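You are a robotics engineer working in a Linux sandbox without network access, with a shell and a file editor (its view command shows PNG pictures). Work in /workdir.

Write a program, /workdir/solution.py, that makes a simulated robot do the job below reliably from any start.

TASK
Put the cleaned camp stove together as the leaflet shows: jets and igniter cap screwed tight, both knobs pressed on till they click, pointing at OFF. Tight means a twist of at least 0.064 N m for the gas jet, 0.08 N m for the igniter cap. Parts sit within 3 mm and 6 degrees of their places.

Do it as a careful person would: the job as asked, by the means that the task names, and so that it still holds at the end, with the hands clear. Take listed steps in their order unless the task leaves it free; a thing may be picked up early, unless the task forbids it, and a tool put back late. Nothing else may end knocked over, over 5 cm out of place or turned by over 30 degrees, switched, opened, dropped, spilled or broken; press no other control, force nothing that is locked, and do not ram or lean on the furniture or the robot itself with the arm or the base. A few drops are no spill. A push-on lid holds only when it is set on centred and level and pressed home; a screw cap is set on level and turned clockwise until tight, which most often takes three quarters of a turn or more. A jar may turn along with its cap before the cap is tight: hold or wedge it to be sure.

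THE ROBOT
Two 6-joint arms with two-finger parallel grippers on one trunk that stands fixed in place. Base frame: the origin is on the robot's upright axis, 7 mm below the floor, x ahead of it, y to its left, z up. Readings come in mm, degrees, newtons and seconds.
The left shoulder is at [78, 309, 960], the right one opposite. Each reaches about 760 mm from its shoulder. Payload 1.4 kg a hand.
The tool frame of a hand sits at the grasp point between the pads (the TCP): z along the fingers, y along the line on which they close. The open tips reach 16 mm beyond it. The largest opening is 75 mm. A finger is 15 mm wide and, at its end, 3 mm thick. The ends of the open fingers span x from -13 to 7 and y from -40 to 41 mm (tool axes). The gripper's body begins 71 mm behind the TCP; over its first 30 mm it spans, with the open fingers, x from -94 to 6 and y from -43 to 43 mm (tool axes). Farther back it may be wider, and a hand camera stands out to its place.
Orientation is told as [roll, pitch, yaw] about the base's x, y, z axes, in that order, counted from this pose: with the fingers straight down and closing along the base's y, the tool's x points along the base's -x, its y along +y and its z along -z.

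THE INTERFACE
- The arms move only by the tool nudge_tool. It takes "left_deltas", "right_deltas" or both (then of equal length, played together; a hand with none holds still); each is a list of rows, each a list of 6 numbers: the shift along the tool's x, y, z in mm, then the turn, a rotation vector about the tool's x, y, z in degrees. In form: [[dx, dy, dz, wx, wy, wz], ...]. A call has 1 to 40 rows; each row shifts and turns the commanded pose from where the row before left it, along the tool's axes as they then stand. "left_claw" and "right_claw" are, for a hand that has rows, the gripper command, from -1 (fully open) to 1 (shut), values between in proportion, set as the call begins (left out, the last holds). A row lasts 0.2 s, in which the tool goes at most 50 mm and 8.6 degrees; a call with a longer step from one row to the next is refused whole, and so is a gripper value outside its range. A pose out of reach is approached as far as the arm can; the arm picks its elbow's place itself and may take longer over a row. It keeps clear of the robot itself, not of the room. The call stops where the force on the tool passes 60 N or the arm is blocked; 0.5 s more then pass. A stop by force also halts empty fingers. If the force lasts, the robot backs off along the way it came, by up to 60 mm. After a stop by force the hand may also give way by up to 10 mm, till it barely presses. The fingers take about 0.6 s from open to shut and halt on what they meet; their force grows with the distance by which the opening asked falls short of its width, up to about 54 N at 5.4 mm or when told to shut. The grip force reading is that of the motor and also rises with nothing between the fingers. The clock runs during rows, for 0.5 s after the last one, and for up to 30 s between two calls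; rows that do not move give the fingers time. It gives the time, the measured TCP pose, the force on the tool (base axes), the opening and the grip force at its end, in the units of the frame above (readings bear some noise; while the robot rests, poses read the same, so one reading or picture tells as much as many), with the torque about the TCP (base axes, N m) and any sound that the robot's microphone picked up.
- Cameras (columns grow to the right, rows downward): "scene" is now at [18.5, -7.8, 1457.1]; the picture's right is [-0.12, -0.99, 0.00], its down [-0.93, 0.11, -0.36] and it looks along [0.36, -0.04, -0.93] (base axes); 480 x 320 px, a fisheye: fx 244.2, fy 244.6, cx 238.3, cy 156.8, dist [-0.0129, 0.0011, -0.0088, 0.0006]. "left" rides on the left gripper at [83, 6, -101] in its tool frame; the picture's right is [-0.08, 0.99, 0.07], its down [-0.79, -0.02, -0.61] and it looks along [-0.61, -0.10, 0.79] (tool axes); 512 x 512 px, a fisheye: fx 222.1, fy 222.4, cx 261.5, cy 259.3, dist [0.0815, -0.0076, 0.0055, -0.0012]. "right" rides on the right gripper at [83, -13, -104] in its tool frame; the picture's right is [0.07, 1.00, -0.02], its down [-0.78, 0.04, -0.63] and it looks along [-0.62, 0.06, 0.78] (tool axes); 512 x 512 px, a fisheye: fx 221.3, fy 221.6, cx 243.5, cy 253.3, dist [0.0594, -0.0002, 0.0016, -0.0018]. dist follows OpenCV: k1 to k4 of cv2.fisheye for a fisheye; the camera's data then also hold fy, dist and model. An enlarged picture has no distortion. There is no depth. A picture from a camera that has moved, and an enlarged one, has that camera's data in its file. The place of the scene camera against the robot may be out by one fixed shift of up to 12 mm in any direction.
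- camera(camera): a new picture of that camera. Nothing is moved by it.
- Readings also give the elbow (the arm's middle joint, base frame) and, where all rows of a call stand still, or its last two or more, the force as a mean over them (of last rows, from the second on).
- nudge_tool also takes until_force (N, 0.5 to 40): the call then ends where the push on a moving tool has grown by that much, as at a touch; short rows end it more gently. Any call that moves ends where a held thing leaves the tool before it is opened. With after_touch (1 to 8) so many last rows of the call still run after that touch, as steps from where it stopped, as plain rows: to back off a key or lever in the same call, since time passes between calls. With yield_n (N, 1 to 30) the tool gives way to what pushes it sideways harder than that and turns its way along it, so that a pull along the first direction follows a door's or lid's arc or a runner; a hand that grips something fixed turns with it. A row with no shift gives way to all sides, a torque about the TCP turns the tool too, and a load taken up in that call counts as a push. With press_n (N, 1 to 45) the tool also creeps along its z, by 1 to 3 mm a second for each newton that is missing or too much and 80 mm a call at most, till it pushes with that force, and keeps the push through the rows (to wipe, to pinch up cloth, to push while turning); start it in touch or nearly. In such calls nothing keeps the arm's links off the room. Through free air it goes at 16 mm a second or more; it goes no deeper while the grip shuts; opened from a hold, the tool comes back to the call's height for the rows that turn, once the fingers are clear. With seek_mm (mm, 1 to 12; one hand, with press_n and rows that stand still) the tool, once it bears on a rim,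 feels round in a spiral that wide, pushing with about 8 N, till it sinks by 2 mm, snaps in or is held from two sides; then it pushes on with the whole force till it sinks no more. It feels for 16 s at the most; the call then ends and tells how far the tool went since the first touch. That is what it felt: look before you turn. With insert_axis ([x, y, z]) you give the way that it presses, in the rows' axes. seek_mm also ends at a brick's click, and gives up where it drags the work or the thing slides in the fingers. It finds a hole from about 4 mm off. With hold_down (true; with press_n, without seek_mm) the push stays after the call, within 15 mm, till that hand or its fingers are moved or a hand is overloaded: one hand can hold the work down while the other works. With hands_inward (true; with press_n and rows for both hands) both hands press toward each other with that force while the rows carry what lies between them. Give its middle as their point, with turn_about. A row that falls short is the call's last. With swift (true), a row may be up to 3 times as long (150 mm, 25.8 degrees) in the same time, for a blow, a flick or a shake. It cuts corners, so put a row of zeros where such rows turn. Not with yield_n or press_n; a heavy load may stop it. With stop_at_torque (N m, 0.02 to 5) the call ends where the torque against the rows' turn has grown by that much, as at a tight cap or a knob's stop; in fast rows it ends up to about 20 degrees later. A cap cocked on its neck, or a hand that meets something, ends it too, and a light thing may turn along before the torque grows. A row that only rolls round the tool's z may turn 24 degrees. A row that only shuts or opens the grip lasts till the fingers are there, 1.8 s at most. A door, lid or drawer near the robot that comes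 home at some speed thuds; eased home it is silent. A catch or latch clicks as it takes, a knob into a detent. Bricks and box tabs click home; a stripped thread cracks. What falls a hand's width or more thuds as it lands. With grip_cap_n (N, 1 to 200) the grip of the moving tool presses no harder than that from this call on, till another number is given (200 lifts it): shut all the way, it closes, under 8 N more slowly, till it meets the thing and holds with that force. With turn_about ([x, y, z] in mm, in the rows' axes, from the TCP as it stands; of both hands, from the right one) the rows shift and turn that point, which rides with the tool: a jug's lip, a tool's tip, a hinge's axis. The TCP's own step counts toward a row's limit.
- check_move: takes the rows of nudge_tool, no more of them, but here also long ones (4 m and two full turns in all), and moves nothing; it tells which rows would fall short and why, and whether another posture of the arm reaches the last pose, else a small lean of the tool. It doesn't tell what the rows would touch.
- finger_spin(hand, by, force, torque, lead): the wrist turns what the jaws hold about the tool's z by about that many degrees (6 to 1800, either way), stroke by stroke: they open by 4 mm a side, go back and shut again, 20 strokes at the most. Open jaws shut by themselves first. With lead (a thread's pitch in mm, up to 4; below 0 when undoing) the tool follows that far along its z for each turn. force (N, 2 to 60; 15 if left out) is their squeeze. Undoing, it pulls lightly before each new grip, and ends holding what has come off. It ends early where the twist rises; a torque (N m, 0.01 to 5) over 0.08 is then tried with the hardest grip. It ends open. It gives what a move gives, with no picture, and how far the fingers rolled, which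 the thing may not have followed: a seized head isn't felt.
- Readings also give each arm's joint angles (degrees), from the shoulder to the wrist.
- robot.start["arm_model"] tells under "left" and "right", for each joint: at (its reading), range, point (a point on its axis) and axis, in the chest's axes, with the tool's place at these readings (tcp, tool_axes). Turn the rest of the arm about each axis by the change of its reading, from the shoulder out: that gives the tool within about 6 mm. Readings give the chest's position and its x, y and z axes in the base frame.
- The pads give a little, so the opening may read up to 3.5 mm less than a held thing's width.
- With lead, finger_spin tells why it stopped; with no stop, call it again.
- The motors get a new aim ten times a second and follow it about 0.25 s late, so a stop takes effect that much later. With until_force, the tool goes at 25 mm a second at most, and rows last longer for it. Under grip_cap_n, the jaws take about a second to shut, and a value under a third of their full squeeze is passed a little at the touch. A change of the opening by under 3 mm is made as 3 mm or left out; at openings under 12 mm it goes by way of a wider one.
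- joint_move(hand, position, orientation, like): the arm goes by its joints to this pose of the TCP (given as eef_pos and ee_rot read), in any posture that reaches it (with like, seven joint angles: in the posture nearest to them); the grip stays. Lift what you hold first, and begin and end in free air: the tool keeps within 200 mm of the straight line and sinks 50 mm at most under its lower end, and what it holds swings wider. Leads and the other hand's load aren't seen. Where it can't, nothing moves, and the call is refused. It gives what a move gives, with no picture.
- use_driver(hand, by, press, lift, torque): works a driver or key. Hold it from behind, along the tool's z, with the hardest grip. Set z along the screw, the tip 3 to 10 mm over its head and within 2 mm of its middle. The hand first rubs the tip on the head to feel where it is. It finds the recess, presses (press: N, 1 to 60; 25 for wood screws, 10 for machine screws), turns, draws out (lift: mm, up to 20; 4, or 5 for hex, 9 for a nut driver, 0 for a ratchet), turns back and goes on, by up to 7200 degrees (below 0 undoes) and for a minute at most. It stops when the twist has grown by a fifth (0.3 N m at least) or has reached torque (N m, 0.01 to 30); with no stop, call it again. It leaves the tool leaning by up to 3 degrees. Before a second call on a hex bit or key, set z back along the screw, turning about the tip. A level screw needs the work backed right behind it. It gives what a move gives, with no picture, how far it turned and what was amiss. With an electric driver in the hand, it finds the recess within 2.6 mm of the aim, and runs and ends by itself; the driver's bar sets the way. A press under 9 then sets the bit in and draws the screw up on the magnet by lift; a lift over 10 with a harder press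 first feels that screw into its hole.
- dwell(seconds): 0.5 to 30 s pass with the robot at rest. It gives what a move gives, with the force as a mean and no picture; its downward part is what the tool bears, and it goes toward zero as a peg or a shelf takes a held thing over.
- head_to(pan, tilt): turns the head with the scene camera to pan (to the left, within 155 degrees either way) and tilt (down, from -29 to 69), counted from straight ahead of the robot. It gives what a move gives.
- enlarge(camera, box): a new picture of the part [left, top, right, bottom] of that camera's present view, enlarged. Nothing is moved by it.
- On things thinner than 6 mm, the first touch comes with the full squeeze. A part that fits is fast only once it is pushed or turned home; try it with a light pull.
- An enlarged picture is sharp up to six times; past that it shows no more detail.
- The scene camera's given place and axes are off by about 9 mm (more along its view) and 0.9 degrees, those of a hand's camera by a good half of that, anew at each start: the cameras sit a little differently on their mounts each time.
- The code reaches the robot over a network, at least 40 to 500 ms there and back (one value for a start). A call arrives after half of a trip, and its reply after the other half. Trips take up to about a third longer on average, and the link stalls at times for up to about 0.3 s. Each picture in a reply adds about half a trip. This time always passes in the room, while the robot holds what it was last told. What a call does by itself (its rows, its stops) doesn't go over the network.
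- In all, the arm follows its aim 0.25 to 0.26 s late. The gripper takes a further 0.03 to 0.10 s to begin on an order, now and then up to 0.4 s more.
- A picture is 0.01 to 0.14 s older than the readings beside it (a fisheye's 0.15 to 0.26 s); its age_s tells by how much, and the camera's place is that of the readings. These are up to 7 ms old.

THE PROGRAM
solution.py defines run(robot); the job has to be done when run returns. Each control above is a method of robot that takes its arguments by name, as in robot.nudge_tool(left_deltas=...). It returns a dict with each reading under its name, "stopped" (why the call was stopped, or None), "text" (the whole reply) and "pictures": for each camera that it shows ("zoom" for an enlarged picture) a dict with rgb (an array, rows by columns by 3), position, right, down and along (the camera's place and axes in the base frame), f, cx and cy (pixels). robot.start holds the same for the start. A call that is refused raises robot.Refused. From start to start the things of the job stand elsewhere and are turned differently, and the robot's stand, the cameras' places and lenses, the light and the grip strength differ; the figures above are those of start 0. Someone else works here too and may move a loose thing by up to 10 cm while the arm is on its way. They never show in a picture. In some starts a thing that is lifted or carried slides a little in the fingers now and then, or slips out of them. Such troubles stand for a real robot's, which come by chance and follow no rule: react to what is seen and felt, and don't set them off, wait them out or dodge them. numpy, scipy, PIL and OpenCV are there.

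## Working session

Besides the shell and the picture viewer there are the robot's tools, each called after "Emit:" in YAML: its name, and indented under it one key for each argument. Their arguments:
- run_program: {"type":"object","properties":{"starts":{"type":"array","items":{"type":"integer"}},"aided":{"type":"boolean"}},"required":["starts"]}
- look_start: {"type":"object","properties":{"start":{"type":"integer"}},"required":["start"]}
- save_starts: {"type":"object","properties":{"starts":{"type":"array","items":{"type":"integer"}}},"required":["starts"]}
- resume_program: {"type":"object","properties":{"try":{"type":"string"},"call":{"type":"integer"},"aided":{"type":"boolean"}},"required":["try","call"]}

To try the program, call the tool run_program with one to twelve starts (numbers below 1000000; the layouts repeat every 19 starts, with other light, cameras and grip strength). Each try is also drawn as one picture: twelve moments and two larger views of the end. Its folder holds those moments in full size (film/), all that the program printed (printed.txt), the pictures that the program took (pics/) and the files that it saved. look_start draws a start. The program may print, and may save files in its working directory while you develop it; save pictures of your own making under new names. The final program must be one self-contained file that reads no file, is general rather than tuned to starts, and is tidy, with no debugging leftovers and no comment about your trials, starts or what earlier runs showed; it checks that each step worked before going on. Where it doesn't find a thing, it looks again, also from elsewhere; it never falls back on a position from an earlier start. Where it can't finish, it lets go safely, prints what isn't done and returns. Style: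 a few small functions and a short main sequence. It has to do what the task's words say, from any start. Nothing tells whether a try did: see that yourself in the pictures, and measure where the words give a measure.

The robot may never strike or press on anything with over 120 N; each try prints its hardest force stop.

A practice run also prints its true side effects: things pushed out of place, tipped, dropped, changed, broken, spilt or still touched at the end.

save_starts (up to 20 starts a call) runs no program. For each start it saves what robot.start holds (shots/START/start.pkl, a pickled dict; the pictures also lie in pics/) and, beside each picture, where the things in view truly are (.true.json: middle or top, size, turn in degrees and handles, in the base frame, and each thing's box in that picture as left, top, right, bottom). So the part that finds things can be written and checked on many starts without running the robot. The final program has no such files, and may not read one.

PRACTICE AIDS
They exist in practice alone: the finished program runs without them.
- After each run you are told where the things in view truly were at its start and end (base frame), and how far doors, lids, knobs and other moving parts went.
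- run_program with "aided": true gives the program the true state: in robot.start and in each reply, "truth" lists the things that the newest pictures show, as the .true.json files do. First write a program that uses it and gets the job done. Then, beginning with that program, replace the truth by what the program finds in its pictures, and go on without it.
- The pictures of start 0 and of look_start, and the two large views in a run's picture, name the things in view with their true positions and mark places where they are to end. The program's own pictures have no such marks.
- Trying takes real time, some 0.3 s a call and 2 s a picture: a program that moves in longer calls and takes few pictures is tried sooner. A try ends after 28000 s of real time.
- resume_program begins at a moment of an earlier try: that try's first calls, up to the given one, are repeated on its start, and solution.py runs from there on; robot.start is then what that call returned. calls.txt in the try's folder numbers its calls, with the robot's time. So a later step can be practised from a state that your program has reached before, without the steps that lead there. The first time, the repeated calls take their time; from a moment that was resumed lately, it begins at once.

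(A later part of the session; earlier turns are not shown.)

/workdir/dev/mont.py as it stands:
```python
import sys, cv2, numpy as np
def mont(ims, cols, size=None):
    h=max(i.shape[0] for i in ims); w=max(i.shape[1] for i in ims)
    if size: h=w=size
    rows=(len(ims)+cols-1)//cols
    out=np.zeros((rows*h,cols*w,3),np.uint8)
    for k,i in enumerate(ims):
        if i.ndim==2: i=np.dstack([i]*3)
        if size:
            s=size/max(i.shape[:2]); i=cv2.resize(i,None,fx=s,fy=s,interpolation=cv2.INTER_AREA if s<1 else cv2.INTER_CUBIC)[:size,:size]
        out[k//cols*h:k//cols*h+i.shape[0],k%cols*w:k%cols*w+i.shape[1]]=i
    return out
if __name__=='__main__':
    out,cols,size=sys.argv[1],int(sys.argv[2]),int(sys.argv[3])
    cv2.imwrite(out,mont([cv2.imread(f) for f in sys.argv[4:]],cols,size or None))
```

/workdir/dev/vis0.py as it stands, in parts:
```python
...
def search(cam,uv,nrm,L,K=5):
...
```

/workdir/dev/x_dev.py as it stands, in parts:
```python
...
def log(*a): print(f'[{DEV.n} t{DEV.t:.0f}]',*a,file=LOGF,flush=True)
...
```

```bash
cd /workdir && dev/R 035_start34 262 280 | cut -c1-200; echo ...; dev/R 035_start34 355 502 | grep -v "fit#.*find_\|again" | cut -c1-200
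```

```text
[263 t493] fit#99 trace_part 0.55 [0.39 -0.14 0.33 1.17 0.39 -0.31]
[263 t493] fit#100 trace_part 0.38 [3.4 -6.68 3.2 -3.83 -5.49 1.61]
[263 t493] seen small burner head [-1.8 4.8 0.8 -0.5 1.2] to go [-2.27 0.76 -0.34]
[266 t497] fit#101 trace_part 0.55 [1.95 3.53 -0.66 0.54 -0.4 -0.36]
[266 t497] fit#102 trace_part 0.55 [1.98 3.78 -0.72 0.61 -0.49 -0.4]
[266 t497] held 45.6 [-0.4 6.7 1. -0.7 1.4] rose [0.87 -3.31 25.72]
[267 t500] stage [0. 0. 0.] [-0.53 4.95 4.61]
[268 t503] stage [0. 0. 0.] [-5.91 4.37 1.98]
[270 t503] fit#103 attempt 0.55 [-4.52 5.53 -1.03 0.18 -0.31 -0.01]
[270 t503] fit#104 attempt 0.55 [-4.51 5.54 -1.05 0.19 -0.32 -0.01]
[270 t503] fit#105 attempt 0.57 [0. 0. 0. 0.18 -0.31 0.]
[270 t503] fit#106 trace_part 0.59 [-0.59 -0.59 0.46 2.23 -2.92 0.66]
[270 t503] fit#107 trace_part 0.59 [-0.14 -0.25 0.36 2.38 -3.11 0.75]
[270 t503] hover gap [-9.5 10.8 23.2 -1.6 3.1 0.4] true [-6.3 13.1 22. 1.] sc [0.59 0.59]
[273 t510] fit#108 attempt 0.58 [-0.84 0.59 -0.38 0.23 -0.14 0.04]
[273 t510] fit#109 attempt 0.59 [-0.83 0.6 -0.38 0.23 -0.14 0.04]
[273 t510] fit#110 attempt 0.59 [-0.01 -0. 0.01 0.23 -0.14 0.]
[273 t510] fit#111 trace_part 0.60 [-0.53 -0.28 0.3 0.24 -0.08 0.17]
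[273 t510] fit#112 trace_part 0.60 [-0.58 -0.3 0.31 0.27 -0.07 0.17]
[273 t510] lowered gap [-0.9 -1.8 -0.4 0.1 0.4 0.4] true [1.3 -0.1 0. 1.] sc [0.6 0.6] F [0.8 -0.1 1.8] M [0.08 -0.04 0.03] lag [0.45 -0.07 4.18 0.82 0.3 0.77] open 45.6 ff 52.0
[277 t518] fit#113 attempt 0.46 [-5.7 1.78 7.87 0.08 -0.66 -0.08]
[277 t518] fit#114 attempt 0.53 [-4.43 3.92 6.68 0.23 -0.87 0.36]
[277 t518] fit#115 attempt 0.55 [-0.03 -0.03 0.06 0.22 -0.85 0.]
[277 t518] fit#116 trace_part 0.60 [1.13 1.03 -0.31 0.05 0.26 0.48]
[277 t518] LEFT small burner head gap [-1.2 -1. -0.3 -0.1 -0.3 0.5] true [-0.7 -0.1 0. 1.] sc [0.55 0.6]
[277 t518] STATE 277
[277 t518] PLAN large burner head right 2.5 2.5 [527. -346. 784. 0. -10. 62.] HOME [466. -92. 835. 0. -11. 14.]
[278 t524] stage [45.24 15.92 75.78] [-21.2 -6.18 -24.11]
[278 t524] TROUBLE the right hand is held up on its way
...
[355 t633] stage [0. 0. 0.] [-3.42 0.28 3.8]
[357 t633] fit#154 attempt 0.53 [2.39 1.37 -0.97 0.08 -0.55 -0.13]
[357 t633] fit#155 attempt 0.53 [2.4 1.37 -1.03 0.13 -0.6 -0.12]
[357 t633] fit#156 attempt 0.53 [0.01 0. 0.06 0.09 -0.55 -0.01]
[357 t633] fit#157 trace_part 0.70 [-0.25 0.05 -1.13 -0.02 -0.17 -0.01]
[357 t633] hover gap [-0.7 1.4 12.1 0.2 -1.2 0.1] true [2.7 2.5 12.3 96.] sc [0.53 0.7]
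[360 t639] fit#158 attempt 0.59 [-1.22 0.91 0.53 0.08 -0.14 0.18]
[360 t639] fit#159 attempt 0.59 [-1.21 0.9 0.52 0.08 -0.15 0.18]
[360 t639] fit#160 attempt 0.59 [-0. -0. 0. 0.08 -0.14 -0.]
[360 t639] fit#161 trace_part 0.72 [-1.23 -0.41 0.4 -0.44 0.66 -0.06]
[360 t639] lowered gap [-1.6 -0.7 -1.2 0.1 0.4 -0.1] true [0.6 0.6 -0.7 96.] sc [0.59 0.72] F [-0.2 -0.4 0.] M [0.04 -0.06 0.] lag [0.27 -0.03 2.96 1.71 0.62 0.3] open 44.5 ff 52.2
[364 t646] fit#162 attempt 0.59 [1.72 -0.73 1.05 0.26 -0.39 0.01]
[364 t646] fit#163 attempt 0.59 [1.72 -0.73 1.03 0.27 -0.4 0.01]
[364 t646] fit#164 attempt 0.59 [-0. 0. 0. 0.26 -0.39 0.]
[364 t646] fit#165 trace_part 0.68 [1.85 1.48 -1.29 -0.08 0.17 -0.03]
[364 t646] LEFT small flame ring gap [-1.9 -1.4 -1.3 0.1 -0.2 -0.] true [-1.5 -1.4 -0.7 96.] sc [0.59 0.68]
[364 t646] STATE 364
[364 t646] PLAN large flame ring right 1.4 1.4 [431. -348. 787. -0. -10. -10.] HOME [473. -98. 848. 0. -10. 23.]
[365 t651] stage [0. 0. 0.] [-4.83 0.17 -0.02]
[366 t654] stage [0. -0. 0.] [-1.39 5.25 3.34]
[367 t654] fit#166 trace_part 0.69 [-1.13 2.92 -2.03 -0.48 0.42 -0.01]
[370 t658] fit#167 trace_part 0.71 [-0.11 2.01 0.67 -0.34 0.53 -0.01]
[370 t658] seen large flame ring [0.2 2.2 -1.7 0. 0.6] to go [-2.94 2.52 0.8]
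[372 t660] fit#168 trace_part 0.71 [0.24 -0.23 0.23 -0.37 0.58 -0.01]
[372 t660] seen large flame ring [0.4 2. -1.4 0. 0.7] to go [-1.69 1.06 -0.1]
[375 t664] fit#169 trace_part 0.72 [0.15 -0.32 -0.93 0. -0.25 0.01]
[375 t664] held 56.9 [0.2 2.1 -1.6 0. 1.] rose [0.89 -0.45 26.38]
[376 t665] stage [0. -0. 0.] [0.94 1.73 3.74]
[377 t669] stage [0. 0. 0.] [0.55 -0.4 0.95]
[379 t669] fit#170 attempt 0.58 [-3.76 1.29 -0.83 0.04 -0.05 0.28]
[379 t669] fit#171 attempt 0.58 [-3.76 1.29 -0.84 0.04 -0.05 0.28]
[379 t669] fit#172 attempt 0.60 [0. -0.01 0.04 0.03 -0.06 -0.01]
[379 t669] fit#173 trace_part 0.71 [-0.04 0.06 0.2 -0.12 0.1 0.01]
[379 t669] hover gap [-2.7 0.6 16.6 -0.4 -0.2 0.2] true [-2.3 0.9 17.3 39.] sc [0.6 0.71]
[382 t676] fit#174 attempt 0.61 [-0.15 -0.55 -0.62 -0.05 -0.04 -0.03]
[382 t676] fit#175 trace_part 0.70 [-0.04 0.32 -0.43 -0.04 0.02 0.]
[382 t676] lowered gap [-0.9 -0.1 -1.8 0.4 -0.1 -0.1] true [-0.3 0.9 -0.7 39.] sc [0.61 0.7] F [-0.2 -0.5 4.9] M [0.11 0.04 0.03] lag [0.2 0.63 1.99 -1.08 0.33 0.46] open 56.9 ff 51.6
[386 t680] fit#176 attempt 0.62 [0.19 0.27 1.09 -0.05 -0.04 0.02]
[386 t680] fit#177 trace_part 0.68 [0.57 0.02 -1.59 -0.08 0.55 0.]
[386 t680] LEFT large flame ring gap [-0.6 0. -1.6 0. -0.6 0.] true [-0.3 -0.1 -0.7 39.] sc [0.62 0.68]
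[386 t680] STATE 386
[386 t680] PLAN small burner cap right 7.3 7.3 [474. 193. 782. -0. -40. 48.] HOME [628. -91. 859. -0. -40. 23.]
[387 t683] stage [0. 0. 0.] [-1.62 -1.91 -0.29]
[388 t688] stage [6.49 7.78 16.98] [-6.69 -6.26 -23.03]
[389 t688] fit#178 trace_part 0.17 [6.09 -7.27 10.14 -0.17 -0.09 0.01]
[389 t688] fit#179 trace_part 0.19 [4.21 -9.41 10.14 4.76 4.95 0.12]
[389 t688] TROUBLE the small burner cap is not where it was expected
[396 t700] stove [np.float64(0.24), np.float64(0.64)]
[407 t700] spot small gas knob 1.56 [1.2 0.7 -0.3 -0.7 0.]
[408 t700] STATE 408
[408 t700] PLAN small burner cap right 7.3 7.3 [474. 193. 782. 0. -40. 48.] HOME [630. -93. 858. -0. -40. 23.]
[409 t711] stage [0. -0. 0.] [-2.4 0.84 1.87]
[410 t717] stage [6.3 7.54 16.51] [-11.42 -16.64 -42.29]
[410 t717] TROUBLE the right hand is held up on its way
[417 t728] stove [np.float64(0.21), np.float64(0.64)]
[423 t728] spot igniter cap 1.61 [0. 0.4 -0.3 0. 0.]
[425 t728] spot large pan support 1.67 [-0.3 0.4 -0.3 -0.5 0.]
[427 t728] spot small burner cap 1.7 [0.2 1.1 -0.3 0. 0.]
[428 t728] spot small gas knob 1.59 [0.8 1.3 -0.3 -1.7 0.]
[429 t728] STATE 429
[429 t728] PLAN small burner cap right 4.3 4.3 [394. 134. 782. 0. -40. 26.] HOME [630. -94. 858. 0. -40. 23.]
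[430 t740] stage [0. -0. 0.] [-3.37 -1.53 2.55]
[431 t745] stage [0. 0. 0.] [-1.66 -1.6 0.08]
[432 t745] fit#204 trace_part 0.70 [-1.09 2.66 3.74 1.06 -1.17 -0.]
[435 t749] fit#205 trace_part 0.53 [-1.01 -0.1 0.7 1.52 -1.87 -0.05]
[435 t749] fit#206 trace_part 0.54 [-0.57 0.23 0.55 1.87 -2.05 0.02]
[435 t749] seen small burner cap [-1.8 3.7 4.1 0. 2.4] to go [-1.97 -0.71 -0.15]
[438 t753] fit#207 trace_part 0.65 [-0.27 -0.58 0.15 -0.1 -0.06 -0.04]
[438 t753] held 45.2 [0.6 1.7 6. 0. 1.4] rose [-0.78 -5.51 21.78]
[439 t755] stage [0. 0. 0.] [0.28 5.48 6.42]
[440 t758] stage [0. 0. 0.] [-3.17 4.95 6.9]
[442 t758] fit#208 attempt 0.58 [1.72 3.72 1.55 0.3 -0.39 0.21]
[442 t758] fit#209 attempt 0.58 [1.73 3.72 1.53 0.31 -0.4 0.22]
[442 t758] fit#210 attempt 0.59 [-0.02 0. 0.03 0.29 -0.39 0.]
[442 t758] fit#211 trace_part 0.57 [0.94 0.43 -1.1 0.74 -1.29 -0.03]
[442 t758] fit#212 trace_part 0.60 [0.54 0.26 -0.25 1.57 -2.83 -0.03]
[442 t758] hover gap [-1.9 8.6 5.8 -0.1 0.2 -0.1] true [-2.1 8.7 5.3 -84.] sc [0.57 0.6]
[445 t764] fit#213 attempt 0.59 [-1.57 0.36 -1.07 0.11 -0.19 0.]
[445 t764] fit#214 attempt 0.59 [-1.58 0.36 -1.08 0.12 -0.19 0.]
[445 t764] fit#215 attempt 0.60 [-0.01 0. -0.01 0.11 -0.19 -0.]
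[445 t764] fit#216 trace_part 0.59 [-0.58 -0.17 1.09 0.68 -1.25 0.]
[445 t764] fit#217 trace_part 0.60 [-0.49 -0.13 1.08 0.76 -1.39 -0.08]
[445 t764] lowered gap [1.5 -1.6 0.4 -0.5 1.2 -0.4] true [0.5 -1.4 -0.7 -84.] sc [0.59 0.6] F [0.7 -0.9 3.8] M [0.05 -0.05 0.06] lag [0.35 0.13 3.28 0.58 -0.02 0.38] open 45.2 ff 51.6
[448 t770] fit#218 attempt 0.54 [-4.28 -3.04 -0.99 0.2 -0.43 -0.12]
[448 t770] fit#219 attempt 0.55 [-4.29 -3.04 -1.02 0.21 -0.44 -0.12]
[448 t770] fit#220 attempt 0.59 [0.01 0.01 0.03 0.2 -0.43 -0.]
[448 t770] fit#221 trace_part 0.56 [0.11 0.4 -0.3 0.09 -0.01 -0.02]
[448 t770] fit#222 trace_part 0.58 [0.92 0.68 -1.24 -0.65 1.05 0.07]
[448 t770] hover gap [-7.4 0.2 17.1 -0.5 -0.1 0.2] true [-8.4 -0.1 15.3 -83.] sc [0.56 0.58]
[451 t777] fit#223 attempt 0.60 [4.59 2.68 0.77 0.05 -0.2 0.1]
[451 t777] fit#224 attempt 0.60 [4.6 2.68 0.76 0.06 -0.21 0.1]
[451 t777] fit#225 attempt 0.59 [0.01 0. 0.02 0.05 -0.2 0.]
[451 t777] fit#226 trace_part 0.61 [0.15 0.05 0.06 0.01 -0.65 -0.05]
[451 t777] lowered gap [2.6 0.8 0.5 -0.1 1.6 -0.4] true [1.6 0.5 -0.7 -84.] sc [0.59 0.61] F [3.9 1.5 4.3] M [0.03 0.02 0.05] lag [0.38 0.14 3.13 0.89 0.47 0.36] open 45.2 ff 51.5
[452 t783] TEXT nudge_tool right hand out of reach, approached as far as the arm can: row 9 (row 9: the arm can't take that pose from this posture; short by 12.0 mm and 1.0 degrees)
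[453 t784] TROUBLE a pose was out of reach
[454 t785] stage [47.42 17.19 46.07] [-18.72 -10.72 -13.15]
[455 t789] stage [0. -0. 0.] [2.9 3.06 1.71]
[465 t803] stove [np.float64(0.23), np.float64(0.63)]
[477 t803] STATE 477
[477 t803] PLAN small burner cap right 4.3 4.3 [441. -347. 782. 0. -40. 3.] HOME [630. -93. 858. -0. -40. 23.]
[478 t812] stage [0. -0. 0.] [-2.59 -2.01 1.25]
[479 t815] stage [0. -0. 0.] [4.27 1.67 2.56]
[480 t815] fit#239 trace_part 0.70 [-0.89 3.96 -0.73 0. -1.3 0.]
[483 t818] fit#240 trace_part 0.59 [-1.16 1.03 1.05 0.04 -2.19 -0.04]
[483 t818] fit#241 trace_part 0.59 [-1.02 1.05 1.03 0.04 -2.35 0.]
[483 t818] seen small burner cap [-0.8 2.5 0. 0. 2.2] to go [-0.11 0.8 3.19]
[485 t821] fit#242 trace_part 0.56 [0.06 0.03 0.04 0.02 -2.05 -0.04]
[485 t821] fit#243 trace_part 0.57 [0.29 0.05 -0.02 0.03 -2.22 -0.]
[485 t821] seen small burner cap [-0.7 2.5 0.1 0. 2.] to go [0.39 0.44 -0.51]
[488 t825] fit#244 trace_part 0.63 [-0.08 -0.28 0.18 -0.02 -0.28 -0.01]
[488 t825] held 45.2 [-0.7 1.4 0.8 0. 1.5] rose [-3.93 0.13 27.78]
[489 t827] stage [0. -0. 0.] [6.4 -0.88 2.88]
[490 t831] stage [0. 0. 0.] [4.3 0.31 0.08]
[492 t831] fit#245 attempt 0.58 [0.91 3.94 0.69 0.22 -0.36 0.23]
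[492 t831] fit#246 attempt 0.58 [0.93 3.94 0.67 0.23 -0.36 0.23]
[492 t831] fit#247 attempt 0.60 [-0. 0. 0.01 0.22 -0.35 0.01]
[492 t831] fit#248 trace_part 0.59 [0.25 0.16 -0.26 -0.07 0.03 0.02]
[492 t831] fit#249 trace_part 0.59 [0.91 0.47 -1.14 -0.72 1.38 0.02]
[492 t831] hover gap [5.1 4. 14.4 0.3 -1. -0.2] true [3.7 3.4 11.3 -62.] sc [0.59 0.59]
[495 t837] fit#250 attempt 0.59 [-0.89 -0.46 -0.64 0.06 -0.14 -0.03]
[495 t837] fit#251 attempt 0.59 [-0.89 -0.46 -0.65 0.06 -0.15 -0.03]
[495 t837] fit#252 attempt 0.59 [0. -0.01 0. 0.07 -0.14 0.]
[495 t837] fit#253 trace_part 0.61 [-1.3 -0.35 0.53 0.1 -0.2 0.01]
[495 t837] lowered gap [-0.6 0.4 1.1 -0.2 0.5 0.] true [-3.4 -0.3 -0.7 -61.] sc [0.59 0.61] F [-4.1 -1.2 3.4] M [0.04 -0.1 0.01] lag [0.23 2.23 0.69 1.71 0.14 -0.08] open 45.2 ff 52.1
[499 t845] fit#254 attempt 0.59 [1.01 0.69 1.81 0.3 -0.24 -0.04]
[499 t845] fit#255 attempt 0.59 [1.02 0.69 1.79 0.31 -0.25 -0.04]
[499 t845] fit#256 attempt 0.59 [-0.01 -0. 0.02 0.3 -0.24 0.]
[499 t845] fit#257 trace_part 0.42 [-0.02 -0.05 -0.6 0.06 -0.43 -0.04]
[499 t845] fit#258 trace_part 0.43 [0.17 0.05 -0.64 0.16 -0.59 -0.01]
[499 t845] TROUBLE the small burner cap is not where it was expected
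```

```bash
cd /workdir && dev/R 035_start28 336 350 | cut -c1-180 | tail -12; dev/R 035_start28 385 392 | cut -c1-180 | tail -8; dev/R 035_start23 500 714 | grep -v "fit#.*find_\|again\|stage \[-\?0. -\?0. -\?0.\]" | cut -c1-180
```

```text
[343 t734] fit#192 trace_part 0.59 [0.12 -2.1 -0.1 -0.31 -0.16 -0.05]
[343 t734] held 45.9 [-3.9 1.9 3.2 0. 1.] rose [-2.55 -3.39 27.4]
[344 t737] stage [0. 0. 0.] [2.65 2.39 0.69]
[345 t742] stage [0. -0. 0.] [1.2 1.88 7.58]
[347 t742] fit#193 attempt 0.63 [1.31 -0.2 1.51 -0.02 -0.28 0.16]
[347 t742] fit#194 trace_part 0.53 [-0.07 -0.03 -0.13 -0.06 -0. 0.01]
[347 t742] fit#195 trace_part 0.53 [-0.07 -0.03 -0.13 -0.09 -0. -0.]
[347 t742] hover gap [2.7 2.1 6.2 -0.9 -1.2 -0.3] true [2.6 2.3 3.3 102.] sc [0.53 0.53]
[350 t746] fit#196 attempt 0.63 [0.13 2.03 -1.22 -0.05 -0.08 0.08]
[350 t746] fit#197 trace_part 0.44 [-0.99 0.69 0.52 0.13 0.09 0.01]
[350 t746] fit#198 trace_part 0.49 [-6.91 1.99 0.06 -3.65 -14.13 0.02]
[350 t746] TROUBLE the small burner cap is not where it was expected
[389 t804] fit#216 attempt 0.63 [1.82 0.15 1.59 -0.02 -0.3 0.05]
[389 t804] fit#217 trace_part 0.50 [0.25 -0.07 -0.74 0.45 0.62 -0.01]
[389 t804] fit#218 trace_part 0.49 [-3.42 1.15 -0.43 -1.99 -5.85 -0.25]
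[389 t804] hover gap [3.7 0.7 6.3 -1.2 -2.1 -0.2] true [3.6 1.3 3.3 82.] sc [0.5 0.49]
[392 t809] fit#219 attempt 0.63 [0.32 2. -1.05 -0.07 -0.06 0.08]
[392 t809] fit#220 trace_part 0.45 [0.16 0.23 -0.11 -0.18 -0.5 -0.01]
[392 t809] fit#221 trace_part 0.48 [-1.8 1.14 0.82 0.28 0.08 -0.01]
[392 t809] TROUBLE the small burner cap is not where it was expected
[500 t799] fit#191 attempt 0.67 [1.42 1.01 1.74 0.18 -0.3 0.04]
[500 t799] fit#192 trace_part 0.62 [1.15 0.27 -0.36 -0.16 -0.04 -0.01]
[500 t799] tight 1080 gap [1.2 0.2 -0.4 -0.2 -0. -0.] true [0.5 0.7 0. -24.] sc [0.67 0.62]
[504 t803] fit#193 attempt 0.66 [-1.32 -2.58 -0.34 -0.06 -0.16 -0.09]
[504 t803] fit#194 trace_part 0.66 [0.73 0.3 -0.09 0.13 -0.16 0.01]
[504 t803] LEFT igniter cap gap [0.7 0.3 -0.1 0.1 -0.2 0.] true [0.5 0.7 0. -24.] sc [0.66 0.66]
[504 t803] STATE 504
[504 t803] PLAN large gas knob left 21.0 10.0 [368. 295. 783. 0. 0. -4.] STOPOVER [438. 432. 783. 0. 0. 90.]
[505 t813] stage [11.2 -8.16 19.17] [2.32 2.71 -3.09]
[507 t816] fit#195 trace_part 0.73 [-3.04 -2.01 1.32 -0.03 0.06 2.32]
[510 t820] fit#196 trace_part 0.75 [-0.22 -0.19 -0.08 -0.01 0.12 0.16]
[510 t820] seen large gas knob [-0.1 0.4 0.9 -1.2 0.1] to go [0.77 2.73 -2.23]
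[512 t822] fit#197 trace_part 0.74 [-0.02 1.75 -0.01 0.03 0.12 0.24]
[512 t822] seen large gas knob [-0.1 2.1 0.9 -1. 0.1] to go [-0.71 2.44 -0.96]
[514 t824] fit#198 trace_part 0.75 [-0.01 -0.04 0.06 0.05 0.17 -0.1]
[514 t824] seen large gas knob [-0.1 2.1 1. -1.1 0.2] to go [-0.6 0.42 -0.1]
[517 t827] fit#199 trace_part 0.75 [-0.03 0.54 0.03 0.02 -0.19 0.65]
[517 t827] held 32.8 [-0.7 1.1 1. -0. 0.4] rose [-3.33 -2.55 30.74]
[522 t839] PLAN large gas knob left 7.9 7.9 [433. 434. 784. 0. -30. -10.] HOME [578. 20. 831. -0. -30. -8.]
[525 t845] fit#200 trace_part 0.73 [-0.7 -1.8 1.94 0.15 -0.41 -0.7]
[528 t849] fit#201 trace_part 0.72 [-0.67 -1.56 -0.9 0.11 -0.43 -1.05]
[528 t849] seen large gas knob [2.1 -0.8 0.8 -2.3 0.4] to go [-0.92 1.94 -2.27]
[530 t851] fit#202 trace_part 0.72 [0.38 1.64 1.27 0.05 -0.5 -0.04]
[530 t851] seen large gas knob [2.5 0.8 2. -2.3 0.5] to go [1.5 2.24 -0.19]
[532 t852] fit#203 trace_part 0.72 [-0.4 0.17 -0.06 0.12 -0.43 0.05]
[532 t852] seen large gas knob [2.1 1. 2. -2.3 0.4] to go [-1. 0.57 -0.54]
[535 t856] fit#204 trace_part 0.69 [1.01 0.66 -0.3 0.13 -0.21 0.12]
[535 t856] held 32.6 [3.1 -0.9 1.5 -1.6 0.3] rose [-1.85 -4.68 29.85]
[539 t864] fit#205 attempt 0.69 [-0.45 0.56 -0.81 -0.25 -0.39 -0.15]
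[539 t864] fit#206 trace_part 0.69 [0.34 -0.31 0.28 -0.27 -2.44 -0.25]
[539 t864] hover gap [-2.2 -3.9 21. 0.3 -1.9 -0.] true [-2.6 -2.7 20. 1.] sc [0.69 0.69]
[542 t868] fit#207 attempt 0.67 [0.96 2.01 -1.74 0. 0.08 0.27]
[542 t868] fit#208 trace_part 0.69 [0.38 -0.08 0.04 -0.14 -1.48 -0.01]
[542 t868] lowered gap [-12.2 3.4 12.3 -0. -0.4 -0.5] true [-11.4 4.5 12. -0.] sc [0.67 0.69] F [-3.5 1.9 10.] M [0. -0.06 0.03] lag [-0.63 4.48 1.88 0.46 -0.45 -0.25] open 32.5 ff
[545 t872] fit#209 attempt 0.42 [-2.42 4.77 -6.78 0.04 0.48 -0.02]
[545 t872] fit#210 attempt 0.45 [-7.26 4.59 -6.49 0.19 -0.09 0.12]
[545 t872] fit#211 attempt 0.62 [1.34 0.19 2.76 0.56 0.81 -0.03]
[545 t872] fit#212 trace_part 0.68 [-0.58 0.23 0.74 -0.43 -2.3 0.54]
[545 t872] hover gap [-35.9 16.5 1.1 2.8 3.5 1.2] true [-32.2 16.8 0. 1.] sc [0.62 0.68]
[546 t881] TEXT nudge_tool stopped in row 25 (left hand): the arm was blocked; the commanded pose is now the measured one
[547 t882] TROUBLE stopped in row 25 (left hand): the arm was blocked; the commanded pose is now the measured one
[548 t884] stage [90.5 -52.61 140.32] [-61.25 43.37 -49.85]
[555 t895] stove [np.float64(0.62), np.float64(0.32)]
[562 t895] spot large gas knob 0.99 [101.9 -208.7 -0.3 -21. 0.]
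[568 t902] spot large gas knob 1.37 [0.7 -1.9 1. 18.1 0.]
[568 t902] STATE 568
[568 t902] PLAN large gas knob right 9.6 9.6 [514. 39. 829. 0. -40. 48.] HOME [576. 13. 829. 0. -40. 81.]
[571 t919] fit#220 trace_part 0.29 [-3.26 -4.56 -11.04 -0.59 0.5 2.68]
[571 t919] fit#221 trace_part 0.32 [24.19 8.69 14.77 -5.17 -1.07 -2.87]
[571 t919] TROUBLE the large gas knob is not where it was expected
[578 t929] stove [np.float64(0.62), np.float64(0.32)]
[585 t929] STATE 585
[585 t929] PLAN large gas knob left 20.1 12.8 [523. 54. 829. 0. -25. -89.] STOPOVER [433. 432. 784. -0. -25. 10.]
[588 t948] fit#229 trace_part 0.36 [-5.24 -3.18 8.31 -0.56 -0.05 -1.87]
[588 t948] fit#230 trace_part 0.76 [-8.34 -7.42 8.23 -17.77 10.86 -12.04]
[591 t952] fit#231 trace_part 0.34 [2.57 4.45 0.47 -0.7 -0.32 4.48]
[591 t952] fit#232 trace_part 0.74 [0.01 0.66 -0.13 -16.78 12.48 -1.11]
[591 t952] seen large gas knob [-3.8 -3.3 9.1 -0.2 20.9] to go [0.73 2.23 -1.35]
[593 t955] fit#233 trace_part 0.32 [-0.01 -1.75 -2.05 0.03 -0.66 0.23]
[593 t955] fit#234 trace_part 0.74 [1.08 1.82 -0.61 -16.68 12.48 -0.77]
[593 t955] seen large gas knob [-2.7 -1.5 8.5 -0.1 20.8] to go [-1.36 1.39 -8.4]
[595 t958] fit#235 trace_part 0.29 [1.55 1.35 -0.47 0.02 -0.13 4.01]
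[595 t958] fit#236 trace_part 0.68 [0.14 4.59 1.13 -12.01 12.96 1.27]
[595 t958] seen large gas knob [-2.5 3.1 9.6 1.3 17.7] to go [2.07 3.53 8.95]
[597 t961] fit#237 trace_part 0.34 [2.61 0.65 0.09 -0.92 0.2 5.75]
[597 t961] fit#238 trace_part 0.73 [-0.24 -4.45 -1.1 -16.7 12.35 -2.13]
[597 t961] seen large gas knob [-2.8 -1.4 8.5 0. 20.8] to go [-2.17 -2.14 -5.17]
[599 t964] fit#239 trace_part 0.33 [1.63 7.39 2.47 -0.4 0.93 -1.74]
[599 t964] fit#240 trace_part 0.71 [-1.16 -1.98 0.35 -15.78 12.45 -0.83]
[599 t964] seen large gas knob [-3.9 -3.4 8.9 -0.1 20.1] to go [0.12 -1.51 3.09]
[601 t967] fit#241 trace_part 0.30 [1.82 2.05 -0.88 -0.71 0.03 3.48]
[601 t967] fit#242 trace_part 0.73 [-0.28 -0.46 -0.85 -16.4 12.62 -1.05]
[601 t967] seen large gas knob [-4.2 -3.8 8. -0.3 20.7] to go [0.84 -1.1 0.61]
[604 t971] fit#243 trace_part 0.71 [1.23 -1.16 -0.49 0.41 -3.32 -0.9]
[604 t971] held 32.6 [-3.1 -4.7 7.7 -1.4 18.4] rose [-2.23 1.29 28.06]
[605 t973] stage [9.06 -4.84 52.82] [-0.17 -2.4 -0.28]
[609 t984] PLAN large gas knob left 7.5 7.5 [434. 428. 784. 0. -30. 50.] HOME [572. 21. 829. 0. -30. -9.]
[612 t989] fit#244 trace_part 0.78 [1.09 1.67 1.75 0.68 -0.23 -1.43]
[615 t992] fit#245 trace_part 0.74 [-0.76 1.46 0.24 0.69 -0.21 -0.2]
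[615 t992] seen large gas knob [1.8 1.8 1.7 -1.4 0.7] to go [-1.43 1.04 -0.41]
[618 t996] fit#246 trace_part 0.71 [1.21 -0.02 -0.42 0.32 -0.17 -0.53]
[618 t996] held 32.6 [3.4 2.5 1.6 -0.8 0.9] rose [-2.39 -0.15 27.55]
[622 t1003] fit#247 attempt 0.30 [-0.64 -3.6 6.96 -0.25 -0.3 -0.21]
[622 t1003] fit#248 attempt 0.41 [8.79 -3.43 6.01 -0.67 -0.38 -0.17]
[622 t1003] fit#249 attempt 0.47 [-0.29 -0.04 1.31 -0.02 -0.23 0.07]
[622 t1003] TROUBLE the stove is not where it was expected
[623 t1009] stage [107.96 -65.72 120.87] [-44.11 32.83 -13.81]
[630 t1019] stove [np.float64(0.62), np.float64(0.3)]
[637 t1019] spot large gas knob 1.06 [129.1 154.6 -45.3 -80.2 0.]
[643 t1026] spot large gas knob 1.34 [-0.5 0.1 0. -22.1 0.]
[643 t1026] STATE 643
[643 t1026] PLAN large gas knob right 23.5 12.9 [521. 40. 829. 0. -35. 76.] STOPOVER [358. 14. 829. -0. -35. 110.]
[646 t1043] fit#257 trace_part 0.47 [-0.54 2.23 0.86 0.11 -0.3 1.51]
[646 t1043] fit#258 trace_part 0.69 [-0.57 2.06 0.98 -0.09 -0.41 21.79]
[649 t1048] fit#259 trace_part 0.69 [1.63 -0.33 1.61 0.16 -0.38 0.3]
[649 t1048] seen large gas knob [0.6 1.8 2.6 0. 0.4] to go [1.21 -2.93 -2.16]
[651 t1050] fit#260 trace_part 0.69 [0.59 -0.83 -0.44 0.08 -0.43 0.02]
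[651 t1050] seen large gas knob [1.2 1. 2.2 0.1 0.4] to go [1.4 -2.22 -1.88]
[653 t1052] fit#261 trace_part 0.70 [-0.28 -0.2 -0.38 0.11 -0.47 0.02]
[653 t1052] seen large gas knob [0.9 0.8 1.8 0.1 0.5] to go [-0.66 -1.26 -5.96]
[655 t1054] fit#262 trace_part 0.69 [-0.36 0.53 -0.05 0.12 -0.24 -0.11]
[655 t1054] seen large gas knob [0.6 1.3 1.7 -0. 0.3] to go [-2.91 -1.98 -0.49]
[657 t1056] fit#263 trace_part 0.69 [-0.07 -0.72 -0.47 0.06 -0.37 0.02]
[657 t1056] seen large gas knob [0.5 0.6 1.2 -0. 0.4] to go [-0.53 -1.36 -4.47]
[659 t1058] fit#264 trace_part 0.69 [-0.08 -0.22 -0.58 0.03 -0.25 0.05]
[659 t1058] seen large gas knob [0.4 0.4 0.7 0. 0.3] to go [-0.25 -1.79 -2.45]
[662 t1062] fit#265 trace_part 0.72 [0.77 0.08 0.04 0.21 -0.23 -0.42]
[662 t1062] held 32.2 [0.4 3.3 2.1 -0.2 1.9] rose [-0.09 5.43 46.64]
[663 t1064] stage [66.58 39.48 105.89] [-11.2 -11.24 -7.74]
[667 t1073] PLAN large gas knob right 6.9 6.9 [352. 12. 829. 0. -40. 60.] HOME [570. 15. 829. 0. -40. 60.]
[670 t1078] fit#266 trace_part 0.66 [-1.33 1.62 0.47 0.18 0.33 -0.6]
[673 t1081] fit#267 trace_part 0.69 [-0.26 0.6 0.2 0.32 0.34 0.14]
[673 t1081] seen large gas knob [-3.2 2.4 0.7 -0.1 0.5] to go [0.43 -3.71 -3.54]
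[675 t1083] fit#268 trace_part 0.69 [1.49 -1.07 0. 0.41 0.23 -0.14]
[675 t1083] seen large gas knob [-1.7 1.3 0.7 -0.2 0.5] to go [0.45 -2.41 -2.65]
[677 t1085] fit#269 trace_part 0.69 [-0.07 0.03 -0.09 0.3 0.35 -0.19]
[677 t1085] seen large gas knob [-1.8 1.4 0.6 -0.4 0.5] to go [-0.32 -1.45 -0.89]
[680 t1089] fit#270 trace_part 0.73 [-0.22 0.36 0.13 0.22 -0.42 -0.03]
[680 t1089] held 32.8 [-2.6 2.3 1.1 -0.6 0.3] rose [-2.14 2.5 32.42]
[684 t1094] fit#271 attempt 0.50 [5.27 1.15 0.18 -0.35 -0.1 -0.08]
[684 t1094] fit#272 attempt 0.41 [7.03 5.81 -1.21 -0.39 -0.76 -2.49]
[684 t1094] fit#273 attempt 0.55 [-0.07 -0.02 -0.18 -0.49 -0.04 0.06]
[684 t1094] fit#274 trace_part 0.69 [-0.14 -0.29 0.1 0.21 0.13 -0.12]
[684 t1094] hover gap [-5.3 0.7 28.5 0.7 -0.3 -0.3] true [-5. 1.7 28. 0.] sc [0.55 0.69]
[687 t1102] fit#275 attempt 0.60 [0.36 -0.16 -1.43 -0.7 -0.01 -0.18]
[687 t1102] fit#276 trace_part 0.72 [0.4 0.22 0.16 -0. -0.03 0.08]
[687 t1102] lowered gap [1.2 1.9 11.3 0.7 -0.3 0.3] true [1. 2.7 11. 0.] sc [0.6 0.72] F [0.6 -0.1 7.7] M [-0.05 0.03 -0.01] lag [-0.43 3.35 1.17 1.49 0.7 -0.91] open 32.8 ff 57.5
[690 t1105] fit#277 attempt 0.60 [-1.47 2.55 1.93 -0.4 0.03 0.34]
[690 t1105] fit#278 trace_part 0.72 [-0.05 -0.3 0.05 -0.08 0.1 -0.18]
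[690 t1105] hover gap [-0.8 0. 23.3 -0.2 -0.1 -0.5] true [0. 1.7 23. 0.] sc [0.6 0.72]
[693 t1108] fit#279 attempt 0.58 [1.44 -1.37 -1.38 -0.13 -0.32 -0.41]
[693 t1108] fit#280 attempt 0.59 [1.32 -1.58 -1.2 -0.2 -0.24 -0.41]
[693 t1108] fit#281 attempt 0.60 [0.05 -0.03 0.05 -0.16 -0.21 0.06]
[693 t1108] fit#282 trace_part 0.71 [0.53 0.64 0.01 0.24 -0.21 0.15]
[693 t1108] lowered gap [0.4 -0.6 2.1 -0.5 -0.1 0.3] true [0. 0.7 1. 0.] sc [0.6 0.71] F [3.3 2.5 4.2] M [0.01 0.04 -0.02] lag [-0.46 2.18 0.68 2.37 0.22 -0.56] open 32.8 ff 58.4
[697 t1117] fit#283 attempt 0.54 [-1.17 0.57 2.17 -0.25 0.01 0.87]
[697 t1117] fit#284 attempt 0.56 [-1.14 0.81 2.34 -0.55 0.14 0.64]
[697 t1117] fit#285 attempt 0.54 [-0.08 -1.11 0.14 -0.07 0.13 0.72]
[697 t1117] fit#286 trace_part 0.65 [-2.25 -0.56 2.42 0.02 -0.12 -1.96]
[699 t1126] on top [0.87 -4.08 -7.18]
[700 t1128] on top [-0.43 -5.12 -8.55]
[701 t1129] on top [0.79 -4.56 -7.72]
[702 t1131] on top [-0.82 -6.11 -9.16]
[703 t1133] on top [0.49 -5.37 -6.81]
[711 t1144] TROUBLE the right arm can press no harder
```

```bash
cd /workdir && cat dev/M; ls runs/035_start28/pics | sed -n '/^35[0-9]/p' | head; python3 dev/mont.py /tmp/m.png 3 500 runs/035_start28/dbg/0194_0.jpg runs/035_start28/dbg/0197_0.jpg runs/035_start28/dbg/0220_0.jpg runs/035_start34/dbg/0216_0.jpg runs/035_start34/dbg/0253_0.jpg runs/035_start34/dbg/0257_0.jpg
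```

```text
#!/bin/bash
# M run cols size n_i ...
r=$1; c=$2; s=$3; shift 3; f=""; for k in "$@"; do n=${k%_*}; i=0; [[ $k == *_* ]] && i=${k#*_}; f="$f runs/$r/dbg/$(printf %04d $n)_$i.jpg"; done; python3 dev/mont.py /tmp/m.png $c $s $f
352_left.json
352_left.png
353_zoom.json
353_zoom.png
357_zoom.json
357_zoom.png
```

View /tmp/m.png

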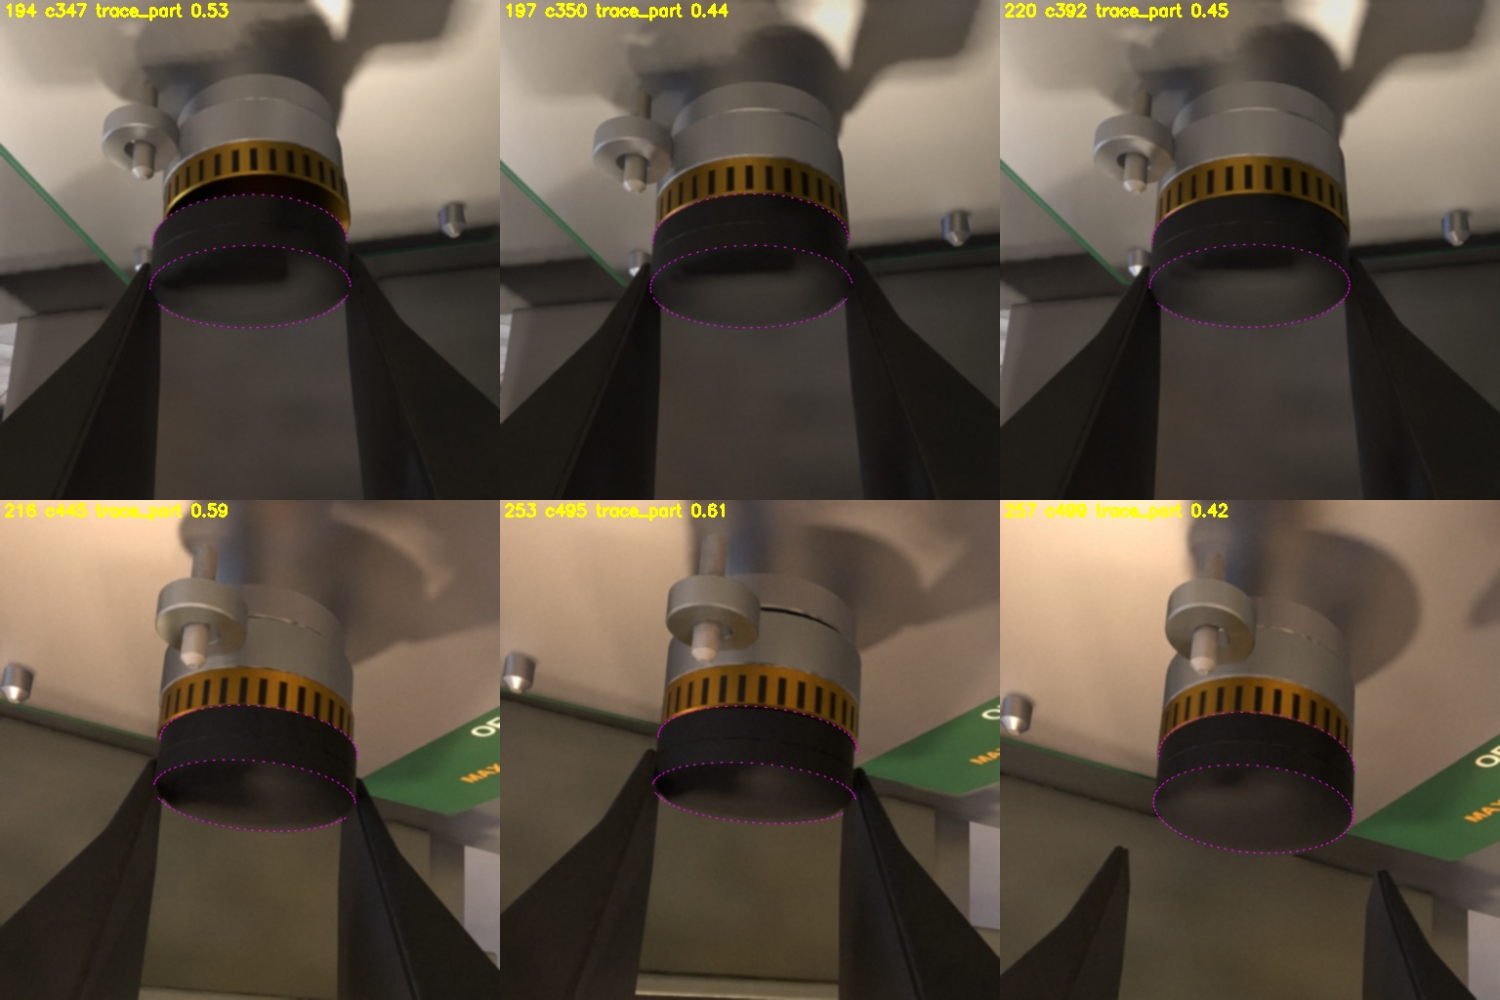

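```bash
cd /workdir && dev/R 035_start22 322 340 | cut -c1-200;  dev/R 035_start22 110 190 | grep -v "fit#" | cut -c1-170
```

```text
[322 t565] fit#132 attempt 0.64 [0.5 -0.88 0.97 -0.12 -0.22 -0.05]
[322 t565] fit#133 trace_part 0.66 [-0.27 -1.84 -0.81 -0.3 -0.52 -0.01]
[322 t565] LEFT small burner cap gap [1.9 -0.1 -0.8 0.5 -0.3 -0.] true [2. -0.5 -0.7 151.] sc [0.64 0.66]
[322 t565] STATE 322
[322 t565] PLAN large burner cap right 3.3 3.3 [411. -387. 779. -0. -25. -13.] HOME [588. -102. 856. -0. -25. 16.]
[324 t572] stage [0. 0. -0.] [-0.96 -0.58 0.89]
[325 t574] stage [0. -0. 0.] [-2.84 0.59 -0.98]
[326 t574] fit#134 trace_part 0.63 [-1.25 1.58 0.5 -0.26 0.13 0.01]
[329 t577] fit#135 trace_part 0.61 [0.08 0.44 0.23 -0.31 -0.68 0.01]
[329 t577] seen large burner cap [-0.5 0.5 0.4 0. 0.7] to go [-0.92 0.91 0.44]
[332 t581] fit#136 trace_part 0.71 [0.3 -0.68 0.4 -0.13 0.16 -0.02]
[332 t581] held 56.7 [0.1 -0.3 1.1 0. 0.7] rose [-5.52 1.12 26.14]
[333 t582] stage [0. -0. 0.] [4.48 -0.58 3.92]
[334 t586] stage [0. 0. 0.] [3.46 0.21 10.59]
[336 t586] fit#137 attempt 0.64 [-0.24 3.58 1.54 0.08 -0.08 0.38]
[336 t586] fit#138 trace_part 0.33 [-2.18 -0.13 -5.77 0.1 0.63 -0.19]
[336 t586] fit#139 trace_part 0.55 [0.41 0.33 -0.13 4.46 -10.73 -0.07]
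[336 t586] hover gap [3.7 -3.8 3.9 9.1 4.2 -0.2] true [4.5 -6.8 -1.7 -174.] sc [0.33 0.55]
[337 t589] TEXT nudge_tool stopped in row 8 (right hand): the force on the tool passed its limit at 60 N (the readings are from after the stop); the commanded pose is now the measured one
[338 t589] TROUBLE stopped in row 8 (right hand): the force on the tool passed its limit at 60 N (the readings are from after the stop); the commanded pose is now the measured one
[339 t591] stage [53.62 21.51 87.83] [-22.99 -12.85 -32.6]
[110 t202] LEFT small gas jet gap [-0.1 0.5 0. 0.2 -0.1 -0.1] true [-0.1 0.4 0.8 -11.] sc [0.53 0.68]
[110 t202] STATE 110
[110 t202] PLAN large gas jet right 4.2 4.2 [513. -252. 781. 0. -30. 7.] HOME [591. -103. 832. -0. -30. 37.]
[112 t211] stage [0. -0. 0.] [0.62 0.27 2.14]
[113 t214] stage [0. 0. 0.] [-0.83 -1.53 -0.73]
[117 t217] seen large gas jet [-1.6 1.4 0.4 0. 0.2] to go [-0.58 -0.04 0.12]
[120 t220] held 12.9 [0.2 1.9 1. 0. 0.4] rose [-2.12 0.22 26.76]
[121 t222] stage [0. 0. 0.] [2.92 0.39 3.26]
[122 t224] stage [0. 0. 0.] [0.83 -0.06 -1.39]
[124 t224] hover gap [3. 0.3 19. 0. 0. -0.2] true [4.2 -0.8 19.8 -139.] sc [0.58 0.73]
[127 t231] lowered gap [-0.6 0.6 2.6 0.2 0.2 -0.1] true [0.2 0. 3.8 -139.] sc [0.59 0.73] F [-6.9 -2.5 5.] M [0.02 -0.02 0.] lag [0.12 1.9 0.88 1.43 0.19 0.] open 12.9 ff
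[128 t236] stroke 14 [592.95 -104.16 829.59 0.2 -39.86 86.5] [588.09 -91.91 829.57 -0.27 -39.98 -43.2]
[130 t243] turn 30 F [-6.3 -5.5 -0.5] M [0.03 0.05 0.06] lag [0.37 1.77 -2.87 2.74 0.23 0.72] open 12.9 ff 31.0
[132 t250] turn 160 F [-7.7 -6.6 -1.6] M [0.04 0. 0.05] lag [0.39 1.14 -1.33 1.57 0.26 0.56] open 12.9 ff 31.4
[134 t256] turn 290 F [-6.5 -5.7 -0.5] M [0. -0.04 0.08] lag [0.42 0.08 0.2 0.54 0.42 0.14] open 12.9 ff 31.2
[136 t263] turn 420 F [-9.1 -6.5 -0.2] M [0.12 -0.07 0.11] lag [0.46 0.56 -1.23 1.68 0.59 0.36] open 12.9 ff 30.9
[138 t270] turn 550 F [-7.8 -6.1 0.] M [0. -0.02 0.08] lag [0.37 1.2 -1.66 1.79 0.04 0.52] open 12.9 ff 31.2
[140 t277] turn 680 F [-6.8 -6.5 0.3] M [0.11 -0.07 0.07] lag [0.36 0.68 -0.44 0.91 -0.01 0.48] open 12.9 ff 31.7
[142 t284] turn 810 F [-7.2 -5.6 -1.2] M [0.01 -0.01 0.05] lag [0.41 0.39 -0.09 0.59 0.36 0.56] open 12.9 ff 31.3
[144 t291] turn 940 F [-6.2 -6.5 0.5] M [0.06 0.04 0.15] lag [0.32 0.13 0.58 0.11 0.13 0.61] open 12.9 ff 31.1
[146 t298] turn 1070 F [-8.7 -5.9 -0.4] M [0.1 -0.1 0.1] lag [0.23 0.59 -0.12 0.37 0.38 1.07] open 12.9 ff 30.2
[153 t308] twist [0.06 0.02 0.01 0.04 0.05] F [4.5 2.1 -1.4] M [0.02 0.08 0.05] lag [0.21 -1.02 0.56 -0.18 0.97 0.87] open 12.9 ff 30.0
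[154 t311] turn 1200 F [-6.7 -4.9 -0.9] M [0.08 0. 0.16] lag [0.14 1.03 -1.15 1.04 0.06 0.83] open 12.9 ff 31.0
[161 t321] twist [0.06 0.04 0.02 0.1 0.17] F [5.2 1.2 -0.3] M [0.08 0.13 0.17] lag [0.16 -1.3 0.68 -0.2 0.83 1.12] open 12.6 ff 52.9
[162 t324] turn 1330 F [-6.1 -6.6 -0.8] M [0.15 -0.12 0.3] lag [0.5 0.43 -0.25 0.91 0.1 0.76] open 12.9 ff 53.4
[169 t333] twist [0.11 0.05 0.08 0.06 0.16] F [5.9 0.7 -1.1] M [0.03 0.12 0.16] lag [0.22 -1.2 0.22 0.39 0.89 0.85] open 12.6 ff 53.1
[170 t336] turn 1460 F [-8.2 -7.1 0.1] M [0.15 -0.07 0.29] lag [0.5 1.15 -1.94 2.15 0.19 1.08] open 12.6 ff 53.3
[177 t346] twist [0.11 0.13 0.12 0.12 0.06] F [4.1 0.6 -0.5] M [0. 0.11 0.06] lag [0.16 -1.39 1.19 -0.87 0.85 0.93] open 12.6 ff 52.5
[178 t349] turn 1590 F [-7.2 -5.7 -0.7] M [0.16 -0.04 0.28] lag [0.26 0.45 -0.15 0.55 0.05 0.95] open 12.6 ff 53.2
[185 t359] twist [0.06 0.07 0.03 0.15 0.16] F [5.6 0.9 0.4] M [0.01 0.1 0.16] lag [0.17 -1.37 0.86 -0.5 0.93 1.06] open 12.6 ff 53.1
[187 t359] tight 1720 gap [-0.7 0.1 -0.1 -0. 0.1 0.] true [0.2 -1. 0.8 -140.] sc [0.57 0.71]
```

```bash
cd /workdir && python3 - <<'EOF'
import re,glob
for f in sorted(glob.glob('runs/03[135]_*/log.txt')):
    s=''
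    for l in open(f):
        if 'PLAN' in l and ('jet' in l or 'igniter' in l) and 'HOME' in l: s+='\n'+f[5:16]+(' jet ' if 'jet' in l else ' ign ')
        m=re.search(r'\] turn (\d+) .*M \[(.*?)\].*ff ([\d.]+)',l)
        if m: s+=('*' if float(m[3])>40 else '')+str(round(100*float(m[2].split()[2])))+' '
        m=re.search(r'twist \[(.*?)\].*ff ([\d.]+)',l)
        if m: s+=('*' if float(m[2])>40 else '')+'('+' '.join(str(round(100*float(x))) for x in m[1].split())+') '
    print(s,end='')
EOF
```

```text
031_start10 jet 10 9 6 8 12 5 9 4 10 11 10 32 (19 9 22 26 36) 
031_start10 jet 6 16 8 8 8 32 (22 29 26 29 18) 
031_start10 ign 6 21 4 9 1 (42 58 53 54 66) 
031_start2/ jet 7 8 10 6 8 6 6 7 10 6 36 (20 25 33 24 25) 
031_start2/ jet 34 36 39 13 27 39 38 42 30 38 (22 14 16 29 24) 
031_start2/ jet 5 7 5 4 9 -2 7 6 29 (14 22 20 19 9) 
031_start2/ ign 11 22 7 4 7 5 19 (27 49 44 38 25) 
033_start10 jet 11 5 7 10 6 6 7 6 4 6 9 9 14 34 (25 26 24 30 26) 
033_start10 jet 18 5 17 6 22 31 (19 23 25 28 27) 
033_start10 ign 5 14 6 6 4 49 (46 46 70 83 69) 
033_start2/ jet 8 11 10 5 9 8 8 6 6 6 40 (23 20 14 13 29) 
033_start2/ jet 5 6 1 10 -2 2 8 0 25 (17 21 16 19 21) 
033_start2/ ign 3 6 
033_start2/ ign 12 -3 8 6 59 73 (52 41 40 49 43) 
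035_start20 jet 5 4 2 1 6 3 0 9 17 (7 8 9 10 6) 18 *(13 8 10 17 14) 
035_start20 jet 4 5 3 6 6 16 (7 6 9 16 12) 10 *(9 14 18 13 17) 
035_start22 jet 7 4 9 8 9 3 6 9 8 12 (9 9 10 10 14) 16 *(5 9 14 7 12) *16 *(4 8 11 17 17) 
035_start22 jet 6 5 8 11 8 7 5 15 10 (6 2 1 4 5) 16 *(6 4 2 10 17) *30 *(11 5 8 6 16) *29 *(11 13 12 12 6) *28 *(6 7 3 15 16) 
035_start22 ign 4 -2 14 4 5 5 26 (32 26 11 19 30) 
035_start23 jet 6 5 7 2 4 3 6 14 10 (7 8 14 6 11) 15 *(13 15 16 14 14) 
035_start23 jet 6 4 7 9 5 5 2 (-3 2 3 4 10) 14 *(13 12 17 22 18) 
035_start23 ign 8 3 7 4 4 4 33 (19 19 35 31 27) 
035_start28 jet 6 4 10 5 9 6 6 8 7 33 (17 17 18 24 21) 
035_start28 jet 9 8 4 3 12 28 (29 25 10 19 10) 
035_start28 ign 7 10 7 6 7 53 (44 51 52 38 28) 
035_start34 jet 7 6 6 7 2 7 12 7 4 4 9 4 9 11 16 (6 9 15 12 10) 17 *(16 14 24 24 12) 
035_start34 jet 6 8 3 6 6 6 6 5 10 (13 9 6 13 11) 12 *(15 14 14 22 20) 
035_start38 jet 8 5 8 3 9 7 11 4 8 9 8 4 10 2 15 (12 7 9 12 6) 16 *(18 13 12 7 10) *29 *(27 15 4 15 25) 
035_start38 jet 7 5 0 5 -2 11 (6 4 5 2 7) 13 *(23 17 8 13 11) 
```

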